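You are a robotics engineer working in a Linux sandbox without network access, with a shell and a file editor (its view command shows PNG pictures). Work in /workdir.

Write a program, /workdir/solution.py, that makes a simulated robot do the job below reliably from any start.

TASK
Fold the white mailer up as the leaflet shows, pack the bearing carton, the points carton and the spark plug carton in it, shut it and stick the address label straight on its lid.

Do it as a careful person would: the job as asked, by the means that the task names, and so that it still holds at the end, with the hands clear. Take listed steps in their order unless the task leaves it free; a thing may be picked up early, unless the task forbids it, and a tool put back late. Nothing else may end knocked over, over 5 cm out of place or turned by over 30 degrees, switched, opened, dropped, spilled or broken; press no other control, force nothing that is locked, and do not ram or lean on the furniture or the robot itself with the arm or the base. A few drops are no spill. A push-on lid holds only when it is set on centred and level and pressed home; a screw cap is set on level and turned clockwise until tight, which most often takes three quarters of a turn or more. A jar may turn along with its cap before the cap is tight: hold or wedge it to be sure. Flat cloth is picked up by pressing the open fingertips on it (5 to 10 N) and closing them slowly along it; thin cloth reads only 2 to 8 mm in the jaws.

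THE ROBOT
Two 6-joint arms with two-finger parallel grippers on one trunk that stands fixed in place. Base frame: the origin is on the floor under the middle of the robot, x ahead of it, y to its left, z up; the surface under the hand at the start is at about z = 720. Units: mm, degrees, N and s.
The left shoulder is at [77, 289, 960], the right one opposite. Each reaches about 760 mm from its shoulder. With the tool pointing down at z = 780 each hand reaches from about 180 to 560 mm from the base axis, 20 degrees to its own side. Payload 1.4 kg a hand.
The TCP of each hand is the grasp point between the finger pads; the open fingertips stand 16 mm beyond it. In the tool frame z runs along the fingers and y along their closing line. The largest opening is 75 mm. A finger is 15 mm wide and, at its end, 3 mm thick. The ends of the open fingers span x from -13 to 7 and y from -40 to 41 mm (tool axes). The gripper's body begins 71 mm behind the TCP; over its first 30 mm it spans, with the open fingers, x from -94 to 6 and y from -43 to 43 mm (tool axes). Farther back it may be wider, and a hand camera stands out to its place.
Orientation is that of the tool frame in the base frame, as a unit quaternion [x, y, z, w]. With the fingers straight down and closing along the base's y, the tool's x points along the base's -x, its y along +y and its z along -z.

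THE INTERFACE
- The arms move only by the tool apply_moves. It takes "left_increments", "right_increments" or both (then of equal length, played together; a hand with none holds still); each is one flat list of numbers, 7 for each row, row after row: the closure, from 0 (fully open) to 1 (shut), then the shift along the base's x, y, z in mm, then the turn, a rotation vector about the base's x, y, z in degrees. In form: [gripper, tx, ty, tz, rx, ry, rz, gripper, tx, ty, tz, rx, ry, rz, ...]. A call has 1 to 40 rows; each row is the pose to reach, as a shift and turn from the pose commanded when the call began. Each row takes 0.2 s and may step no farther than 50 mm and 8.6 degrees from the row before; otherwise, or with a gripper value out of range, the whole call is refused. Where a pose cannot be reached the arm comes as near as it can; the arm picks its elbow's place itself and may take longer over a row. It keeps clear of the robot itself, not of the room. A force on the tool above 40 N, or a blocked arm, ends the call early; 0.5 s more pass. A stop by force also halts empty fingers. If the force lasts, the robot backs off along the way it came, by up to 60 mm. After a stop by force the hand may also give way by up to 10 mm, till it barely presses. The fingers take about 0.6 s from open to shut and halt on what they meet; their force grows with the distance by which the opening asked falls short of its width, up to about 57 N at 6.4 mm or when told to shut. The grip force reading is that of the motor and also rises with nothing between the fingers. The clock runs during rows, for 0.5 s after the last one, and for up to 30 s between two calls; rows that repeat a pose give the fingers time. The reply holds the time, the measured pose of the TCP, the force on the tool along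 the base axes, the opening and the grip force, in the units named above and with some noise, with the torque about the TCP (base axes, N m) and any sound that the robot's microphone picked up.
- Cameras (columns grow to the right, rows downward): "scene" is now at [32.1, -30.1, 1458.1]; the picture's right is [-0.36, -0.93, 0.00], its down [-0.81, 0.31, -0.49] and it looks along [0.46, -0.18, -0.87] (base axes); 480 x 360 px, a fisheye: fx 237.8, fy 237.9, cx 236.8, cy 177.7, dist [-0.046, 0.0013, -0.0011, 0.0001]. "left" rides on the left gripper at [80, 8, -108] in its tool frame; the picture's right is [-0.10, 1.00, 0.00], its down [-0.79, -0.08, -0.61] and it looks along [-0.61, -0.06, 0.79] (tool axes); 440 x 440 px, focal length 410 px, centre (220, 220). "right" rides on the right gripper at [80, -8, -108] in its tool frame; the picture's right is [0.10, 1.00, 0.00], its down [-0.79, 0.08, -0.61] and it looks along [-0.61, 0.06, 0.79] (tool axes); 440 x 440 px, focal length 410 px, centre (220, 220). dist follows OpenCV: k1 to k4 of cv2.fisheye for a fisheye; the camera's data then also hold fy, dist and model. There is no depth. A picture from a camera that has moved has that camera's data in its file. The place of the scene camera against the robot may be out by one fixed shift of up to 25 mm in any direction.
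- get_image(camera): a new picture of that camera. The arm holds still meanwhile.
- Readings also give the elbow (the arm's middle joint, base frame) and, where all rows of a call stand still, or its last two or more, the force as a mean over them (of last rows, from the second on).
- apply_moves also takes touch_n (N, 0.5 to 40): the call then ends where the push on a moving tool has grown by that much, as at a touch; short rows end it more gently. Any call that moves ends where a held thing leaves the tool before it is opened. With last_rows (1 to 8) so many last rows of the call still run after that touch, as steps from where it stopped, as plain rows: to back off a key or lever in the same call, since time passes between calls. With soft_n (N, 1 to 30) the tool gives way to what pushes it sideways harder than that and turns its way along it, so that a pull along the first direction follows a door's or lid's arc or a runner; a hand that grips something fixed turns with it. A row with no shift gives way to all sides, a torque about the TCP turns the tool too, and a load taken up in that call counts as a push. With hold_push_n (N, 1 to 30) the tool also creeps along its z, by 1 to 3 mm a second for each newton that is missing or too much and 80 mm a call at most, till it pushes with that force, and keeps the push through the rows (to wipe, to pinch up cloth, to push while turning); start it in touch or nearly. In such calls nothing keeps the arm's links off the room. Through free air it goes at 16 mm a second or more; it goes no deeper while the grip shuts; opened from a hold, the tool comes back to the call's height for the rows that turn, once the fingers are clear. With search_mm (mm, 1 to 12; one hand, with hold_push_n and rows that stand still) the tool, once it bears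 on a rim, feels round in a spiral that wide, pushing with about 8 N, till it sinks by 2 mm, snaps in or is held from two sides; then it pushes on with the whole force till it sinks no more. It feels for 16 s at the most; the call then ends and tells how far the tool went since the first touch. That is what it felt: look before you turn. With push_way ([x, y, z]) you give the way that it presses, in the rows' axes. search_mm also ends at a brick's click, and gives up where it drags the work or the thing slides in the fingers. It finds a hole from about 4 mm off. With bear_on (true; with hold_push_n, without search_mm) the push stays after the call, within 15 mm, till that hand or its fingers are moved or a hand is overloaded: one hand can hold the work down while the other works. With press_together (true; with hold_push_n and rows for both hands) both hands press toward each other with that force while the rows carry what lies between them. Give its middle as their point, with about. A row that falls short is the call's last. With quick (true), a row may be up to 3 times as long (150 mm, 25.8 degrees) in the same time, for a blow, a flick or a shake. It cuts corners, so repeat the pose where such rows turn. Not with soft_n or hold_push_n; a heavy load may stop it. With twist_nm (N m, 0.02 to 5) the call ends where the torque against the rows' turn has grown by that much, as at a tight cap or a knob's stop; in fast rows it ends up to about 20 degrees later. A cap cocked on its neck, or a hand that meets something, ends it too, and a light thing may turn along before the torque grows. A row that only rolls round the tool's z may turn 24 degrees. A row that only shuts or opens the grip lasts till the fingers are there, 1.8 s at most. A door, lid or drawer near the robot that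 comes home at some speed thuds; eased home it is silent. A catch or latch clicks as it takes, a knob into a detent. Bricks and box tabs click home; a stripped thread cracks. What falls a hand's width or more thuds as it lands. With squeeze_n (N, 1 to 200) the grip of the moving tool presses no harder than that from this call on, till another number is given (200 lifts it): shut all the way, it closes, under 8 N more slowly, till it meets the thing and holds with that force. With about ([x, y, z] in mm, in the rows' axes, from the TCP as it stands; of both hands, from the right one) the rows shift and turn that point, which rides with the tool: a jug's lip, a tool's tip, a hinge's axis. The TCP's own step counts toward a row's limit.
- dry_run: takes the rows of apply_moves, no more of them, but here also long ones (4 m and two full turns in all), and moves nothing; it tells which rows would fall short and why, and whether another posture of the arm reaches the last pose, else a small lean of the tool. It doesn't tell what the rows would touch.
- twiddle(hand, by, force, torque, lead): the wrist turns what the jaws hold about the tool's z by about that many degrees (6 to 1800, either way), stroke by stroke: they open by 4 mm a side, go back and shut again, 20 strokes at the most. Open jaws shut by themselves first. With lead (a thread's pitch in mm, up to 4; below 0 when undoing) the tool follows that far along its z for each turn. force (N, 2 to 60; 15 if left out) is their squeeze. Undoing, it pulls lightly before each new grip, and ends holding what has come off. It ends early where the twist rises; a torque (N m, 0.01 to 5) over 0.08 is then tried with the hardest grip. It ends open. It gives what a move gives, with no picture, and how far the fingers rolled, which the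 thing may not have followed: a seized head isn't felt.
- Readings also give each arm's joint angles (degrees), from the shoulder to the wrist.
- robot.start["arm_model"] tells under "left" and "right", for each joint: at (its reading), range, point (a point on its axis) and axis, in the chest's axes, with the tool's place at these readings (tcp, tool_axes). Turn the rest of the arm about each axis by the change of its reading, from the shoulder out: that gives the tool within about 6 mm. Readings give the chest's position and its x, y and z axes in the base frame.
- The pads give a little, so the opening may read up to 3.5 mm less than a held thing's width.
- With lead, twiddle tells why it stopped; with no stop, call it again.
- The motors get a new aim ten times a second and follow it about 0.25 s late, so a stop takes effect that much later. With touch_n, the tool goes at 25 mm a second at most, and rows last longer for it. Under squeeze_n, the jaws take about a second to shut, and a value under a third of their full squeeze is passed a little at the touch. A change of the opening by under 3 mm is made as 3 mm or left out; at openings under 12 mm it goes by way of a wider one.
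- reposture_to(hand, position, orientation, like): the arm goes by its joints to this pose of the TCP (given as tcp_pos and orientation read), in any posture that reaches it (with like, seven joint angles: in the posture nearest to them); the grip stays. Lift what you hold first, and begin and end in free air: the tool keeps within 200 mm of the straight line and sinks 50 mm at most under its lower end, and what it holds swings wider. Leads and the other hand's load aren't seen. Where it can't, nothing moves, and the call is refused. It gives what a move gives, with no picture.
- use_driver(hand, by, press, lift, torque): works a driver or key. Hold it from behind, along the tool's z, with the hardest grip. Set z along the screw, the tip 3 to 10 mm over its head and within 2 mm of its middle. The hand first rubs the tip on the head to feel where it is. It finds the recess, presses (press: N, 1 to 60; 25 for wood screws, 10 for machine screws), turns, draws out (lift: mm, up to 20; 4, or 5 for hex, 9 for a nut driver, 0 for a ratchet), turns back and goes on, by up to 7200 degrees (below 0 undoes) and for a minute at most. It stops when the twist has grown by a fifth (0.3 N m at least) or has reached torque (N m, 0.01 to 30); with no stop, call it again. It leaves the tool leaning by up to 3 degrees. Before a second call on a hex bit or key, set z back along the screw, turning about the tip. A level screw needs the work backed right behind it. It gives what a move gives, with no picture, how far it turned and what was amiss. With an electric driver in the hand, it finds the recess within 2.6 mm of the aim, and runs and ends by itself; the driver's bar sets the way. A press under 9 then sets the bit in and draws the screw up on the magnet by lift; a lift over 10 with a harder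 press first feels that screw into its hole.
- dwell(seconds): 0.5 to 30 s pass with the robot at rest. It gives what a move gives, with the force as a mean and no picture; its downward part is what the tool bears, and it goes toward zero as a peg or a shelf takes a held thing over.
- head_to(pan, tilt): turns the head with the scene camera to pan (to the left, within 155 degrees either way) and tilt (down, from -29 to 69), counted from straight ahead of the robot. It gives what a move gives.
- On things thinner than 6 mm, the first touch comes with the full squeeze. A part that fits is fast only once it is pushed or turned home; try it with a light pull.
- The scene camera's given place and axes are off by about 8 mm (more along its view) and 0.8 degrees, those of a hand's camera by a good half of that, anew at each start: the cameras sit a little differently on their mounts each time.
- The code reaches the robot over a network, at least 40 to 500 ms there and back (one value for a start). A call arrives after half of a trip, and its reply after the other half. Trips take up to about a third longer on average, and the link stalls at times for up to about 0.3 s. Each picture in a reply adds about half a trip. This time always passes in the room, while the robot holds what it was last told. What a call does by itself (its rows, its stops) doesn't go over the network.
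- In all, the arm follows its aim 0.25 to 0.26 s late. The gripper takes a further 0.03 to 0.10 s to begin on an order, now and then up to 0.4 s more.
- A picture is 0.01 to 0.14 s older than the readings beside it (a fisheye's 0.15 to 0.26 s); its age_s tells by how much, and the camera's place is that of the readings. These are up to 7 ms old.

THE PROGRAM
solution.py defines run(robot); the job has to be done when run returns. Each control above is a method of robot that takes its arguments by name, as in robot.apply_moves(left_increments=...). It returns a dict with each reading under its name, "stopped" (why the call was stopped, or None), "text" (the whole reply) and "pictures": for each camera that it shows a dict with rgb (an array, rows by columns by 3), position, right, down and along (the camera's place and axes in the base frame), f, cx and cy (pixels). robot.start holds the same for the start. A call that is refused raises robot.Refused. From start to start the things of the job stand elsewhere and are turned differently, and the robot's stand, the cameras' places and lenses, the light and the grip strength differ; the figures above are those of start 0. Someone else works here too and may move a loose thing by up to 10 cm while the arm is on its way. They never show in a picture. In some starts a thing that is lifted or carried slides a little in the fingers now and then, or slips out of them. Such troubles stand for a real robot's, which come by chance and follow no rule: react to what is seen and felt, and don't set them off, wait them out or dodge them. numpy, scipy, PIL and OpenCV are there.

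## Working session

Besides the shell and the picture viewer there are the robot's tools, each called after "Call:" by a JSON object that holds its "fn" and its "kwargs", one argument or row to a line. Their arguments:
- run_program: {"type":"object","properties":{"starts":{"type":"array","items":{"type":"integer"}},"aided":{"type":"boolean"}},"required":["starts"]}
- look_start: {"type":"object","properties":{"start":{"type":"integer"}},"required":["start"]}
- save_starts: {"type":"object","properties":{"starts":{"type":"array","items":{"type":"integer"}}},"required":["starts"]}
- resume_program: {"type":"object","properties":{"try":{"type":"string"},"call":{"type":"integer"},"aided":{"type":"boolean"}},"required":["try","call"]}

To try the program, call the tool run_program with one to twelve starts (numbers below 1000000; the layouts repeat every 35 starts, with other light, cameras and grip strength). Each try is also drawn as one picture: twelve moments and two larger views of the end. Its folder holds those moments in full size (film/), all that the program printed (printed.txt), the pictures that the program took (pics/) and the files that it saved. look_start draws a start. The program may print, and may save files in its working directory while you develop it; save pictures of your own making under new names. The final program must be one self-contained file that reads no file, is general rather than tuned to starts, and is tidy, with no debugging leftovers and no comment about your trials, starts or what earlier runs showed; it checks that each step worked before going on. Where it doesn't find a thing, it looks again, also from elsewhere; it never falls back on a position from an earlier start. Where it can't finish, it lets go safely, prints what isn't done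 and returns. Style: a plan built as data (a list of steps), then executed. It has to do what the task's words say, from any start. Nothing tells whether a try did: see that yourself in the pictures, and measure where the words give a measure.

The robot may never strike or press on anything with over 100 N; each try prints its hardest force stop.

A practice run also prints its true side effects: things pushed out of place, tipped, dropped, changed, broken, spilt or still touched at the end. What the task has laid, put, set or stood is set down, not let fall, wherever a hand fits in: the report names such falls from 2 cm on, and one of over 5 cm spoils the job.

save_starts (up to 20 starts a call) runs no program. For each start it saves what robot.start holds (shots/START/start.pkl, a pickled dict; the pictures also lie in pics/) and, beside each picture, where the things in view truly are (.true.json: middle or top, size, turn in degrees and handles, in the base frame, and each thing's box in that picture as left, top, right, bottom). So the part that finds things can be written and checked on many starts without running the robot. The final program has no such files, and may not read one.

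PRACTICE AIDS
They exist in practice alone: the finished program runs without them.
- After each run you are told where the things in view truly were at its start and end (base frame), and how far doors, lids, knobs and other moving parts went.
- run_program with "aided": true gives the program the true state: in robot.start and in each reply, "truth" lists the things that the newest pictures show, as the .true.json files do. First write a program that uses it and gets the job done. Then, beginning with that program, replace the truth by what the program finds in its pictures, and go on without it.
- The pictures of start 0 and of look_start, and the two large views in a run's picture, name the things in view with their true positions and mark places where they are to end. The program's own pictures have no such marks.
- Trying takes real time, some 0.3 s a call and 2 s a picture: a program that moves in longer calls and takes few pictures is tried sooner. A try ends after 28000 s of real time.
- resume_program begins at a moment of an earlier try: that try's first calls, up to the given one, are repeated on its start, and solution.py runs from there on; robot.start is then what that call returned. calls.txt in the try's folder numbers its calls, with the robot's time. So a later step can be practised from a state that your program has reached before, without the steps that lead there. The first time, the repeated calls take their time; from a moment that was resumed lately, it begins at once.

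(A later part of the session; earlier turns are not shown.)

```bash
cd /workdir; ls; ls runs | tail -5; wc -l src/*.py dev/*.py; cat src/a_geom.py src/b_arm.py
```

```text
__pycache__
dev
pics
runs
shots
solution.py
src
start0
v
033_start18
034_start18
035_start18
036_start18
037_start18
  123 src/a_geom.py
  241 src/b_arm.py
   54 src/b_box.py
  157 src/c_see.py
   73 src/d_cal.py
   77 src/e_job.py
   17 dev/cam.py
   95 dev/devlib.py
   71 dev/fit0.py
   12 dev/kfit.py
   40 dev/kin.py
   64 dev/mock.py
   19 dev/plans.py
   48 dev/shape.py
   16 dev/sheet.py
   34 dev/x.py
   34 dev/x0.py
   22 dev/x1.py
   38 dev/x2.py
   26 dev/x3.py
 1261 total
"""Fold a roll-end mailer, pack three cartons in it, shut it and stick the label on its lid.

Lengths are in mm, angles in degrees. A pose is a 4 x 4 matrix. The mailer's frame has its origin
on the table under the middle of the floor panel, x to the mailer's right and y toward its lid.
"""
import re

import cv2
import numpy as np
from scipy.ndimage import map_coordinates
from scipy.optimize import least_squares
from scipy.spatial.transform import Rotation

TABLE = 720.0
CARD = 2.8
UP = np.array([0.0, 0.0, 1.0])


class Failed(Exception):
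    """A step could not be done."""


# ---------------------------------------------------------------- geometry

def unit(v):
    v = np.asarray(v, float)
    return v / np.linalg.norm(v, axis=-1, keepdims=True)


def wrap(angle):
    return (angle + 180.0) % 360.0 - 180.0


def cos(angle):
    return np.cos(np.radians(angle))


def sin(angle):
    return np.sin(np.radians(angle))


def shift(x=0.0, y=0.0, z=0.0):
    T = np.eye(4)
    T[:3, 3] = x, y, z
    return T


def turn(axis, angle):
    T = np.eye(4)
    i, j = (axis + 1) % 3, (axis + 2) % 3
    T[i, i] = T[j, j] = cos(angle)
    T[j, i] = sin(angle)
    T[i, j] = -T[j, i]
    return T


def rx(angle):
    return turn(0, angle)


def ry(angle):
    return turn(1, angle)


def rz(angle):
    return turn(2, angle)


def nudge(v):
    """The pose given by a shift v[:3] and a rotation vector v[3:]."""
    T = shift(*v[:3])
    T[:3, :3] = cv2.Rodrigues(np.radians(np.asarray(v[3:6], float)))[0]
    return T


def rotvec(R):
    return Rotation.from_matrix(R[:3, :3]).as_rotvec(degrees=True)


def inv(T):
    I = np.eye(4)
    I[:3, :3] = T[:3, :3].T
    I[:3, 3] = -I[:3, :3] @ T[:3, 3]
    return I


def apply(T, points):
    return np.asarray(points, float) @ T[:3, :3].T + T[:3, 3]


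def rotate(T, vectors):
    return np.asarray(vectors, float) @ T[:3, :3].T


def yaw_of(T):
    return np.degrees(np.arctan2(T[1, 0], T[0, 0]))


def on_table(x, y, yaw):
    return shift(x, y, TABLE) @ rz(yaw)


def blend(A, B, s):
    """The pose at the share s of the way from A to B."""
    T = nudge(np.r_[0, 0, 0, s * rotvec(B @ inv(A))]) @ A
    T[:3, 3] = A[:3, 3] + s * (B[:3, 3] - A[:3, 3])
    return T


def gap(A, B):
    """The distance and the angle between two poses."""
    return np.linalg.norm(A[:3, 3] - B[:3, 3]), np.linalg.norm(rotvec(B @ inv(A)))


def tool(point, along, camera_side):
    """The pose of the fingertips at point, with the fingers running along the given direction."""
    z = unit(along)
    x = unit(np.asarray(camera_side, float) - z * np.dot(camera_side, z))
    T = shift(*point)
    T[:3, :3] = np.c_[x, np.cross(z, x), z]
    return T


# ---------------------------------------------------------------- arms

JOINT_RANGE = np.array([[-148, 173], [-88, 118], [2, 175], [-88, 88], [2, 178], [-118, 118]], float)
FRICTION = np.array([0.28, 1.08, 0.68, 0.6, 0.62, 0.62])     # how far each joint trails its aim
STIFFNESS = np.array([80.0, 80.0, 80.0, 10.0, 10.0, 10.0])   # N m / rad
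YIELD = 0.6                                                  # the share of the sag that a push causes too
OPEN = 75.0
TIP = shift(1, 0, 16)                                        # between the fingertips, from the TCP
FLANGE = shift(166.3, 0, -44) @ ry(90)

# What an arm's readings are off by, and how far that may be: joint zeros, sag under the arm's own
# weight, the place and lean of its foot, and the seat of its camera.
ZERO, SAG, FOOT, MOUNT, GEAR = slice(0, 6), slice(6, 12), slice(12, 18), slice(18, 24), slice(24, 30)
ARM_MEAN = np.r_[np.zeros(6), 0, 0.07, 0.15, 1.0, 2.0, 0.5, np.zeros(4), -1.0, 0, np.zeros(12)]
ARM_SPREAD = np.r_[1.5, 1.5, 1.5, 3, 3, 3, 0.01, 0.05, 0.15, 0.5, 0.8, 0.5, 8, 5, 4, 0.5, 0.6, 0.01,
                   6, 4, 8, 0.6, 0.6, 0.6, 0.4, 0.2, 0.3, 0.3, 0.5, 0.1]


def chain(side, q):
    """The TCP's pose, and a point on each joint's axis and that axis, for the joint angles q."""
    links = ((shift(60, 300 * side, 960), 2, -side, q[0]), (shift(20), 1, 1, q[1]),
             (shift(z=264), 1, 1, q[2] - 90), (shift(245, 0, 60), 1, 1, q[3]),
             (shift(74), 2, side, q[4] - 90), (np.eye(4), 0, -side, q[5]))
    T, points, axes = np.eye(4), [], []
    for link, axis, sign, angle in links:
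        T = T @ link @ turn(axis, sign * angle)
        points.append(T[:3, 3])
        axes.append(sign * T[:3, axis])
    return T @ FLANGE, np.array(points), np.array(axes)


def joints_for(side, T):
    """The joint angles for a TCP pose, and the room left to the nearest limit (below 0: out of reach)."""
    wrist = apply(T, [-44, 0, -166.3]) - [60, 300 * side, 960]
    swing = np.degrees(np.arctan2(wrist[1], wrist[0]))
    z, wrist = rotate(rz(-swing), [T[:3, 2], wrist])
    q5 = 90 + side * np.degrees(np.arcsin(np.clip(z[1], -1, 1)))
    pitch = wrap(np.degrees(np.arctan2(-z[2], z[0])) - 90) + 90
    x, y = wrist[0] - 20 - 74 * cos(pitch), wrist[2] + 74 * sin(pitch)
    upper, fore, span = 264.0, np.hypot(245, 60), np.hypot(x, y)
    bend = np.arccos(np.clip((span ** 2 - upper ** 2 - fore ** 2) / (2 * upper * fore), -1, 1))
    q2 = np.degrees(np.arctan2(x, y) - np.arctan2(fore * np.sin(bend), upper + fore * np.cos(bend)))
    q3 = np.degrees(bend + np.arctan2(60, 245))
    roll = inv(rz(swing) @ ry(pitch) @ rz(side * (q5 - 90))) @ T @ ry(-90)
    q = np.array([-side * swing, q2, q3, pitch - q2 - q3 + 90, q5,
                  -side * np.degrees(np.arctan2(roll[2, 1], roll[1, 1]))])
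    return q, min((q - JOINT_RANGE[:, 0]).min(), (JOINT_RANGE[:, 1] - q).min(), upper + fore - span)


def pose_of(position, *axes):
    T = shift(*position)
    u, _, v = np.linalg.svd(np.array(axes, float).T)
    T[:3, :3] = u @ v
    return T


class Arm:
    """One arm: its readings, what it was last told, and where its fingertips truly are."""

    def __init__(self, name, reply):
        self.name, self.side = name, 1 if name == "left" else -1
        self.errors = ARM_MEAN.copy()
        self.read(reply)
        picture = reply["pictures"][name]
        self.lens = inv(chain(self.side, self.q)[0]) @ pose_of(
            picture["position"], picture["right"], picture["down"], picture["along"])
        self.aim = self.q.copy()        # the joint angles last commanded
        self.lead = np.zeros(6)         # the part of the aim that overcomes the joints' friction
        self.goal = self.q.copy()       # the readings wanted
        self.push = np.zeros(6)         # the force and the torque (N mm) wanted at the fingertips
        self.width = self.opening

    def read(self, reply):
        if self.name + "_joint angles" in reply:
            self.q = np.delete(np.array(reply[self.name + "_joint angles"], float), 2)
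            self.opening = reply[self.name + "_opening"]
            self.grip_force = reply[self.name + "_finger_force"]
            self.force = np.array(reply.get(self.name + "_mean force", reply[self.name + "_force"]), float)

    def bent(self, q, errors):
        """How far the links stand from the readings q."""
        T, points, axes = chain(self.side, q)
        weights = ((8.0, apply(T, [-35, 0, -120]), 6), (10.0, (points[2] + points[3]) / 2, 3), (5.0, points[3], 3))
        load = sum((np.arange(6) < reach) * (axes * np.cross(at - points, -newtons * UP)).sum(1)
                   for newtons, at, reach in weights) / 1000
        return errors[ZERO] + errors[SAG] * load + errors[GEAR] * (q - [30, 25, 90, 50, 90, 0]) / 60

    def foot(self, errors):
        shoulder = shift(60, 300 * self.side, 960)
        return shoulder @ nudge(errors[FOOT]) @ inv(shoulder)

    def tcp(self, q, errors):
        return self.foot(errors) @ chain(self.side, q + self.bent(q, errors))[0]

    def camera(self, q, errors):
        return self.tcp(q, errors) @ self.lens @ nudge(errors[MOUNT])

    def tip_at(self, q):
        return self.tcp(q, self.errors) @ TIP

    @property
    def tip(self):
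        torque = np.radians(self.aim - self.lead - self.q) * STIFFNESS
        return self.tip_at(self.q - YIELD * self.errors[SAG] * torque)

    @property
    def wanted(self):
        return self.tip_at(self.goal)

    def solve(self, tip):
        """The readings at which the fingertips truly have this pose, and the room left to the limits."""
        true, room = joints_for(self.side, inv(self.foot(self.errors)) @ tip @ inv(TIP))
        q = true - self.bent(true - self.errors[ZERO], self.errors)
        return q, min(room, (q - JOINT_RANGE[:, 0]).min(), (JOINT_RANGE[:, 1] - q).min())

    def give(self, q, push):
        """How far the joints' aim has to lie beyond q for the fingertips to push with this force and torque."""
        T, points, axes = chain(self.side, q)
        torque = (axes * (np.cross((T @ TIP)[:3, 3] - points, push[:3]) + push[3:])).sum(1) / 1000
        return np.degrees(torque / STIFFNESS) + YIELD * self.errors[SAG] * torque


class Way:
    """A stretch of one hand's motion: where it ends, and its opening and push there."""

    def __init__(self, tip=None, width=None, push=None, joints=None):
        self.tip, self.width, self.joints = tip, width, joints
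        self.push = None if push is None else np.r_[push, np.zeros(6 - len(push))]


class Rig:
    """The robot's two arms, moved so that the true fingertips follow given paths."""

    def __init__(self, robot):
        self.robot = robot
        self.left, self.right = Arm("left", robot.start), Arm("right", robot.start)
        self.arms = (self.left, self.right)
        self.heard = ""

    def call(self, control, **arguments):
        reply = getattr(self.robot, control)(**arguments)
        for arm in self.arms:
            arm.read(reply)
        self.heard += str(reply.get("sound", ""))
        return reply

    def wait(self, seconds=0.5):
        self.call("dwell", seconds=seconds)

    def send(self, aims, **options):
        """Plays rows of (joint aims, opening) for one or both arms."""
        arms, rows = list(aims), list(zip(*aims.values()))
        while rows:
            last, played = [(arm.aim, arm.width) for arm in arms], []
            for number, row in enumerate(rows):
                steps = max(max(np.divide(gap(chain(arm.side, a[0])[0], chain(arm.side, b[0])[0]), (45, 7.5)))
                            for arm, a, b in zip(arms, last, row))
                for s in np.linspace(0, 1, int(steps) + 2)[1:]:
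                    played.append((number + (s == 1), [(a[0] + s * (b[0] - a[0]), b[1]) for a, b in zip(last, row)]))
                last = row
            played, increments = played[:40], {}
            for k, arm in enumerate(arms):
                origin, flat = chain(arm.side, arm.aim)[0], []
                for _, row in played:
                    arm.aim, arm.width = row[k]
                    T = chain(arm.side, arm.aim)[0]
                    flat += [1 - arm.width / OPEN, *(T[:3, 3] - origin[:3, 3]), *rotvec(T @ inv(origin))]
                increments[arm.name + "_increments"] = [float(v) for v in flat]
            reply = self.call("apply_moves", **increments, **options)
            trouble = reply["stopped"] or next((key for key in reply if "out of reach" in key), None)
            if trouble:
                for arm in arms:
                    arm.aim = arm.q.copy()
                if "left the tool" not in trouble:
                    raise Failed("a move was cut short: " + trouble)
                played = played[:int(re.search(r"row (\d+)", trouble).group(1))]
            rows = rows[min(played[-1][0], len(rows) - bool(trouble)):]

    def move(self, paths, speed=120.0, **options):
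        """Moves one or both hands through lists of Ways, stretch by stretch in step."""
        paths = {arm: [w if isinstance(w, Way) else Way(w) for w in ways] for arm, ways in paths.items()}
        aims = {arm: [] for arm in paths}
        state = {arm: (arm.goal, arm.width, arm.push, arm.lead) for arm in paths}
        for k in range(max(map(len, paths.values()))):
            ways = {arm: ways[k] if k < len(ways) else Way() for arm, ways in paths.items()}
            count = max(self.rows_for(arm, state[arm], way, speed) for arm, way in ways.items())
            for arm, way in ways.items():
                q0, width0, push0, lead = state[arm]
                width = width0 if way.width is None else way.width
                push = push0 if way.push is None else way.push
                q, begin = q0, arm.tip_at(q0)
                for s in np.arange(1, count + 1) / count:
                    last = q
                    if way.joints is not None:
                        q = q0 + s * (way.joints - q0)
                    elif way.tip is not None:
                        q, room = arm.solve(blend(begin, way.tip, s))
                        if room < 1.5:
                            raise Failed("the %s hand can't reach %s" % (arm.name, way.tip[:3, 3].round()))
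                    lead = np.clip(lead + 12 * (q - last), -FRICTION, FRICTION)
                    aims[arm].append((q + lead + arm.give(q, push0 + s * (push - push0)),
                                      width0 + s * (width - width0)))
                state[arm] = q, width, push, lead
        for arm in paths:
            arm.goal, _, arm.push, arm.lead = state[arm]
        self.send(aims, **options)

    @staticmethod
    def rows_for(arm, state, way, speed):
        q0, width, push, _ = state
        begin = arm.tip_at(q0)
        end = way.tip if way.tip is not None else begin if way.joints is None else arm.tip_at(way.joints)
        distance, angle = gap(begin, end)
        swing = np.abs(arm.solve(end)[0] - q0).max()
        rows = max(distance / (0.2 * speed), max(angle, swing) / min(0.05 * speed, 5.0))
        if way.joints is not None:
            rows = max(rows, np.abs(way.joints - q0)[:3].sum() / (0.025 * speed))
        if way.width is not None:
            rows = max(rows, abs(way.width - width) / (0.4 * speed))
        if way.push is not None:
            rows = max(rows, np.linalg.norm((way.push - push) / [2, 2, 2, 150, 150, 150]))
        return max(1, int(np.ceil(rows)))

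    def settle(self, *arms, within=0.8, tries=4):
        """Trims the aim of free hands till the readings are the wanted ones."""
        for _ in range(tries):
            self.wait()
            aims = {}
            for arm in arms:
                distance, angle = gap(arm.tip, arm.wanted)
                if distance > within or angle > within:
                    miss = arm.goal - arm.q
                    onward = np.sign(miss) == np.sign(arm.lead)
                    trimmed = np.where(onward, arm.lead + miss, np.sign(miss) * 0.85 * FRICTION)
                    arm.lead = np.where(np.abs(miss) > 0.12, np.clip(trimmed, -3, 3), arm.lead)
                    aims[arm] = [(arm.goal + arm.lead + arm.give(arm.goal, arm.push), arm.width)]
            if not aims:
                return
            self.send(aims)
```

```bash
cd /workdir; cat src/b_box.py src/e_job.py dev/devlib.py dev/x.py dev/build.sh
```

```text
# ---------------------------------------------------------------- the mailer

def mirrored(half):
    return list(half) + [(-x, y) for x, y in half[::-1] if x]


def flipped(outline, sx=1, sy=1):
    return [(sx * x, sy * y) for x, y in outline[::sx * sy]]


def list_panels():
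    """Each panel of the flat blank: its parent, a point of its crease, the way it runs from there, its outline."""
    panels = {
        "floor": (None, None, None, mirrored([(103.3, -61.5), (103.3, 61.5)])),
        "front": ("floor", (0, -61.5), (0, -1), mirrored(
            [(0, -111.5), (4, -112.3), (7.2, -114.5), (9.3, -118), (10, -122.3), (99.8, -122.3), (99.8, -61.5)])),
        "back": ("floor", (0, 61.5), (0, 1), mirrored([(99.8, 61.5), (99.8, 122.4)])),
        "lid": ("back", (0, 122.4), (0, 1), mirrored([(92, 122.4), (92, 242.4)])),
        "tuck": ("lid", (0, 242.4), (0, 1), mirrored(
            [(87.8, 242.4), (87.8, 277), (86.3, 283.5), (82, 290), (76, 294.8), (68, 297.3)]))}
    ear = [(99.8, 64.3), (153.7, 64.3), (157.6, 68), (157.6, 104.2), (133, 118.4), (99.8, 120.7)]
    for side, s in (("left", -1), ("right", 1)):
        for name, parent, x, outline in (
                ("front ear", "front", 99.8, flipped(ear, 1, -1)), ("back ear", "back", 99.8, ear),
                ("outer", "floor", 103.3, [(103.3, -63.3), (164.3, -63.3), (164.3, 63.3), (103.3, 63.3)]),
                ("top", side + " outer", 164.3, [(164.3, -59), (171.1, -59), (171.1, 59), (164.3, 59)]),
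                ("inner", side + " top", 171.1, [(171.1, -59), (230.3, -56), (230.3, 56), (171.1, 59)]),
                ("wing", "lid", 92, [(92, 123.5), (97, 123.5), (101, 126.7), (109, 130.6), (115.3, 135.3), (121.7, 141.5),
                                     (133.6, 157), (144.2, 176), (144.2, 217.7), (92, 235.8)])):
            panels[side + " " + name] = parent, (s * x, 0), (s, 0), flipped(outline, s)
    return panels


PANELS = list_panels()


def flat_crease(name):
    """A frame on a panel's crease in the flat blank: x runs out along the panel, z to the mailer's inside."""
    _, point, way, _ = PANELS[name]
    return shift(*point, CARD / 2) @ rz(np.degrees(np.arctan2(way[1], way[0])))


def folded(name, angles):
    """The pose that takes a panel's points from the flat blank to their place with the creases at these angles."""
    if PANELS[name][0] is None:
        return np.eye(4)
    return crease(name, angles) @ ry(-angles.get(name, 0.0)) @ inv(flat_crease(name))


def crease(name, angles):
    """Where that frame of a panel's crease is with the other creases at these angles."""
    return folded(PANELS[name][0], angles) @ flat_crease(name)


# ---------------------------------------------------------------- the job

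HEAD = dict(pan=0.0, tilt=58.0)


class Job:
    """The robot, and what it knows of the things on the table."""

    def __init__(self, robot):
        self.rig = Rig(robot)
        self.left, self.right = self.arms = self.rig.arms
        self.survey = Survey(self.arms)
        self.masks = {}
        self.frame = None           # the mailer's

    def look(self, arm=None):
        """A picture from an arm's camera or from the scene camera, with its corrected pose."""
        name = arm.name if arm else "scene"
        self.rig.wait()
        view = View(self.rig.call("get_image", camera=name)["pictures"][name])
        if arm:
            view.given, view.pose = arm.q, arm.camera(arm.q, arm.errors)
            view.free = self.masks.get(arm, view.free)
        else:
            view.given, view.pose = view.pose, view.pose @ nudge(self.survey.scene_error)
        return view

    def swing(self, targets, speed=200.0):
        """Takes hands through free air, by their joints, to the given poses."""
        self.rig.move({arm: [Way(joints=arm.solve(tip)[0])] for arm, tip in targets.items()}, speed)

    def park(self, *arms):
        self.swing({arm: tool((230, 500 * arm.side, 930), -UP, rotate(rz(45 * arm.side), (-1, 0, 0))) for arm in arms})

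    def survey_poses(self, arm, count):
        """Varied poses, well over the table, from which a hand's camera sees the blank."""
        random, poses = np.random.default_rng(0), []
        while len(poses) < count:
            T = rz(random.uniform(-80, 20) * arm.side) @ ry(180 - random.uniform(-20, 45)) @ rx(random.uniform(-25, 25))
            T = T @ rz(random.uniform(-100, 100))
            camera = T @ inv(TIP) @ arm.lens
            target = apply(self.frame, [random.uniform(-130, 130), random.uniform(-60, 170), 0])
            T[:3, 3] = target - rotate(camera, [0, -0.2, 1]) * random.uniform(230, 340) - camera[:3, 3]
            q, room = arm.solve(T)
            if room > 12 and camera[2, 2] < -0.55 and T[2, 3] > TABLE + 115 and 230 < T[0, 3] < 620:
                poses.append(q)
        route = [arm.goal]
        while poses:
            route.append(poses.pop(int(np.argmin([np.abs(q - route[-1]).max() for q in poses]))))
        return route[1:]

    def calibrate(self):
        self.rig.call("head_to", **HEAD)
        self.park(*self.arms)
        view = self.look()
        self.frame, share = find_blank(view)
        self.survey.places.append([*self.frame[:2, 3], yaw_of(self.frame)])
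        self.survey.add(None, view, view.given, *match_blank(view, self.frame, 3)[:2])
        for arm in self.arms:
            views = []
            for q in self.survey_poses(arm, 10):
                self.rig.move({arm: [Way(joints=q, width=OPEN)]}, 200)
                views.append(self.look(arm))
            self.park(arm)
            tips, hand = find_tips(views)
            self.survey.tips[arm] = views[0], tips
            self.masks[arm] = 1 - cv2.dilate(hand.astype(np.float32), np.ones((7, 7)))
            for k, view in enumerate(views):
                view.free, view.pose = self.masks[arm], arm.camera(view.given, arm.errors)
                frame, information, share = match_blank(view, on_table(*self.survey.places[-1]), 45 if k < 3 else 15)
                if share > 0.7:
                    self.survey.add(arm, view, view.given, frame, information)
                    sizes = self.survey.solve()
        print(sizes.round(1))
        self.frame = on_table(*self.survey.places[-1])


import pickle, os, sys, copyreg
np.set_printoptions(precision=1,suppress=True,linewidth=200)
class Spy:
    """dev wrapper: counts calls, keeps the newest truth"""
    def __init__(s,robot,n=0): s.r=robot; s.n=n; s.start=robot.start; s.Refused=robot.Refused; s.truth={t['name']:t for t in robot.start.get('truth',[])}; s.last=robot.start
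    def __getattr__(s,k):
        def f(**a):
            r=getattr(s.r,k)(**a); s.n+=1; s.last=r
            s.truth={t['name']:t for t in r.get('truth',[])}
            for key in r:
                if 'sound' in key or 'hear' in key or 'short' in key or 'reach' in key: print('   [%d] %s: %s'%(s.n,key,r[key]))
            if r.get('stopped'): print('   [%d] STOP'%s.n,r['stopped'])
            return r
        return f
def _arm(name,d):
    a=Arm.__new__(Arm); a.__dict__.update(d); return a
class P(pickle.Pickler):
    def persistent_id(s,o):
        if isinstance(o,Spy): return 'spy'
        if isinstance(o,type) and globals().get(o.__name__) is o: return 'cls:'+o.__name__
    def reducer_override(s,o):
        if globals().get(type(o).__name__) is type(o) and not isinstance(o,(type,Spy)): return copyreg._reconstructor,(type(o),object,None),o.__dict__
        return NotImplemented
def save(job,name):
    spy=job.rig.robot
    with open(f'ck_{name}.pkl','wb') as f: P(f).dump((job,spy.n))
    print('CHECKPOINT',name,'call',spy.n)
def restore(robot,run,name):
    spy=Spy(robot)
    class U(pickle.Unpickler):
        def persistent_load(s,pid): return spy if pid=='spy' else globals()[pid[4:]]
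    job,spy.n=U(open(f'/workdir/runs/{run}/ck_{name}.pkl','rb')).load()
    for a in job.arms: a.push=np.r_[a.push,np.zeros(6-len(a.push))]
    return job
AB={'left':'L','right':'R','front':'f','back':'b','outer':'out','inner':'in','wall':'W','ear':'E','lid':'lid','wing':'wing','top':'top','tuck':'tuck','flap':''}
def angles(job):
    T=job.rig.robot.truth; s=' '.join(''.join(AB[w] for w in n.split()[2:])+'=%d'%round(t['now']) for n,t in sorted(T.items()) if 'now' in t)
    m=T.get('white mailer')
    return s+(' | %s yaw %.0f tilt %s'%([int(v) for v in m['centre']],m['yaw'],m['tilt']) if m else '')
def where(job,arm): return '%s %s F%s w%.0f'%(arm.name[0],apply(inv(job.frame),arm.tip[:3,3]),rotate(inv(job.frame),arm.force),arm.opening)
def show(job,label,*cams):
    job.rig.wait()
    for c in cams:
        r=job.rig.call('get_image',camera=c); cv2.imwrite('s_%03d_%s_%s.png'%(job.rig.robot.n,label.replace(' ','_'),c),r['pictures'][c]['rgb'][...,::-1])
    print(f'[{job.rig.robot.n}]',label,*[where(job,a) for a in job.arms if a.tip[2,3]<915 or abs(a.tip[1,3])<400],'|',angles(job))
def brief(job,label,arm,cam,*keys):
    job.rig.wait()
    for c in cam.split():
        r=job.rig.call('get_image',camera=c); cv2.imwrite('s_%03d_%s_%s.png'%(job.rig.robot.n,label.replace(' ','_'),c),r['pictures'][c]['rgb'][...,::-1])
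    print(f'[{job.rig.robot.n}]',label,where(job,arm),'g%.0f'%arm.grip_force,*[w for w in angles(job).split() if w.split('=')[0] in keys],angles(job).partition('|')[2].replace(', ',',').replace('yaw ','').replace(' tilt 0','') if keys else '')
_wait=Rig.wait
def _logged(s,seconds=0.5):
    _wait(s,seconds)
    if isinstance(s.robot,Spy):
        with open('log.txt','a') as f:
            for a in s.arms: print(a.side,*a.aim,*a.q,*a.force,*s.robot.last[a.name+'_wrist_torque'],file=f)
Rig.wait=_logged
import re
def dry(job,arm,tips):
    origin=chain(arm.side,arm.aim)[0]; flat=[]
    for T in tips:
        T=T@inv(TIP); flat+=[1-arm.width/OPEN,*(T[:3,3]-origin[:3,3]),*rotvec(T@inv(origin))]
    return job.rig.robot.dry_run(**{arm.name+'_increments':[float(v) for v in flat]})
def finger(T,toward,width):
    return T@shift(0,-np.sign(T[:3,1]@toward)*(width/2+2),0)
def seen_tip(job,arm):
    v=job.look(arm); f,info,share=match_blank(v,job.frame,6)
    return inv(f)@arm.tip_at(arm.q),share
def now(job,name): return job.rig.robot.truth.get('white mailer '+name,{}).get('now',np.nan)
def straddle(job,arm,H,r,s,lean,cam,top=28,K=(),d=9,squeeze=11,D=24):
    rig=job.rig
    def S(a,c=None,z=0):
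        chord=np.array([r*cos(a)+d,r*sin(a)-2.8]); al=np.degrees(np.arctan2(chord[1],chord[0])); c=c or np.linalg.norm(chord)
        return H@shift(-d,s,1.4+z+5*abs(sin(lean)))@ry(-al)@tool((c/2,0,0),(0,sin(lean),-cos(lean)),(0,cam,0))
    def W(D,V,c=r+d):
        f=rotate(H,(0,(D-V)*sin(lean/3.5),-D)); return np.r_[f+V*UP,np.cross(rotate(H,(-c/2,0,0)),f-V*UP)]
    c=min(r+d+10,79)
    job.swing({arm:S(0,c,80)}); rig.move({arm:[Way(S(0,c,8),width=c-4)]}); rig.settle(arm)
    rig.move({arm:[S(0,c),Way(push=W(D/2,-D/6))]},25)
    rig.move({arm:[Way(S(0,r+d+3),width=r+d-4)]},25,squeeze_n=squeeze); rig.send({arm:[(arm.aim,0)]}); brief(job,'close',arm,arm.name,*K)
    rig.move({arm:[Way(S(a),push=W(D,3)) for a in np.linspace(4,top,6)]},25)
    rig.wait(8); brief(job,'held',arm,arm.name,*K)
    rig.move({arm:[Way(push=W(8,0))]},50); rig.send({arm:[(arm.aim,c-4)]},squeeze_n=200); rig.move({arm:[Way(push=(0,0,0)),S(top*.75,c,12),S(top/3,c,50)]},50); brief(job,'off',arm,'',*K)
def quick_carry(job,arm,src,dst,width,z=6):
    rig=job.rig; best=None
    for k in (0,90,180,270):
        for lean in (0,15,30,40):
            G=rz(k)@tool((0,0,z+5*sin(lean)),(sin(lean),0,-cos(lean)),(-1,0,0)); room=min(arm.solve(P@shift(z=h)@G)[1] for P in (src,dst) for h in (0,80))-lean/3
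            if best is None or room>best[0]: best=room,G
    G=best[1]; job.swing({arm:src@shift(z=90)@G}); rig.move({arm:[Way(src@shift(z=30)@G,width=75)]}); rig.settle(arm); rig.move({arm:[src@G]},60)
    rig.send({arm:[(arm.aim,0)]},squeeze_n=8); rig.move({arm:[src@shift(z=60)@G,dst@shift(z=60)@G,dst@shift(z=10)@G]}); rig.move({arm:[dst@G]},30); rig.send({arm:[(arm.aim,75)]},squeeze_n=200); rig.move({arm:[dst@shift(z=90)@G]})
def true_frame(job):
    t=job.rig.robot.truth.get('white mailer')
    if t and not globals().get('MOCK'): job.frame=on_table(t['centre'][0],t['centre'][1],t['yaw'])
    return job.frame
def run(robot):
    job=restore(robot,'036_start18','under')
    rig,L,R=job.rig,job.left,job.right
    B=job.frame; K=('bW','lid','Llidwing','RoutW')
    TOUCH.add('left wing'); TOUCH.add('lid')
    I=lambda a,*v:np.interp(a,(0,3,12,40,65),v)
    def A(a): return {'front':83,'back':a,'left wing':I(a,17,31,40,42,44),'lid':np.interp(a,(0,15),(0,9))}
    def P(a,out=0):
        e,w,el,sk=I(a,17,28,35,35,35),I(a,24,14,9,9,9),I(a,50,42,35,33,33),I(a,20,17,10,-8,-25)
        T=folded('left wing',A(a)); Lid=folded('lid',A(a)); al=rotate(Lid,(cos(sk)*cos(el),sin(sk),-cos(sk)*sin(el))); n=rotate(Lid,(sin(el),0,cos(el)))
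        l=rotate(inv(T),al); p=apply(T,np.array([-144.2,I(a,186,186,190,195,200),0])+e*np.array([l[0],l[1],min(l[2],0)]))
        side=np.cross(n,al); side*=-np.sign(side@T[:3,1])
        return Way(B@finger(tool(p+[-out,0,0],al,side),-n,w-3),width=w)
    F=lambda a:rotate(B@folded('back',{'back':a}),(0,0,3))
    def arc(a0,a1,f=1,speed=70):
        job.assume=lambda s:A(a0+s*(a1-a0))
        rig.move({L:[Way(P(a).tip,P(a).width,F(a)*f) for a in np.linspace(a0,a1,int(abs(a1-a0)/8)+2)[1:]]},speed); job.assume=A(a1)
    arc(0,3,speed=30); arc(3,12,speed=40); arc(12,65); rig.wait(5); brief(job,'65',L,'left',*K)
    arc(65,28,0); rig.move({L:[Way(width=24),L.wanted@shift(z=-55)]},60); brief(job,'out',L,'left scene',*K)
    def A(a): return {'front':83,'back':a,'left wing':24,'lid':np.interp(a,(25,45),(2,11))}
    def P(a,out=0):
        al=(.85,np.interp(a,(20,100,140),(.1,-.1,-.15)),np.interp(a,(20,100),(-.25,-.55)))
        return Way(B@tool(apply(folded('lid',A(a)),(-82-out,180,-2)),al,(0,np.interp(a,(20,90),(-1,0)),np.interp(a,(20,90),(-.3,-1)))),width=0)
    job.assume=A(28)
    rig.move({L:[P(22,85),P(22)]},80); brief(job,'in',L,'left',*K)
    arc(22,85); rig.wait(3); brief(job,'85',L,'left',*K); arc(85,35,0); brief(job,'35',L,'',*K)
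    hold=lambda z:B@tool((195,0,z),(-sin(40),0,-cos(40)),(1,0,0))
    rig.move({R:[Way(push=(0,0,0)),shift(0,0,60)@R.wanted,Way(hold(60),width=75),hold(12)]}); rig.move({R:[hold(5),Way(push=(0,0,-20))]},40); rig.wait()
    save(job,'half')
    arc(35,100); brief(job,'100',L,'left scene',*K)
    arc(100,140); rig.wait(10); brief(job,'140',L,'left scene',*K); print(angles(job))
    arc(140,68,0); brief(job,'back',L,'left',*K)
    rig.move({L:[shift(20,90,20)@L.wanted],R:[Way(push=(0,0,0)),shift(0,0,90)@R.wanted]}); show(job,'end','scene')
    save(job,'FB')
#!/bin/bash
cd /workdir; cat src/*.py dev/devlib.py dev/shape.py $1 > solution.py; python3 -m py_compile solution.py
```

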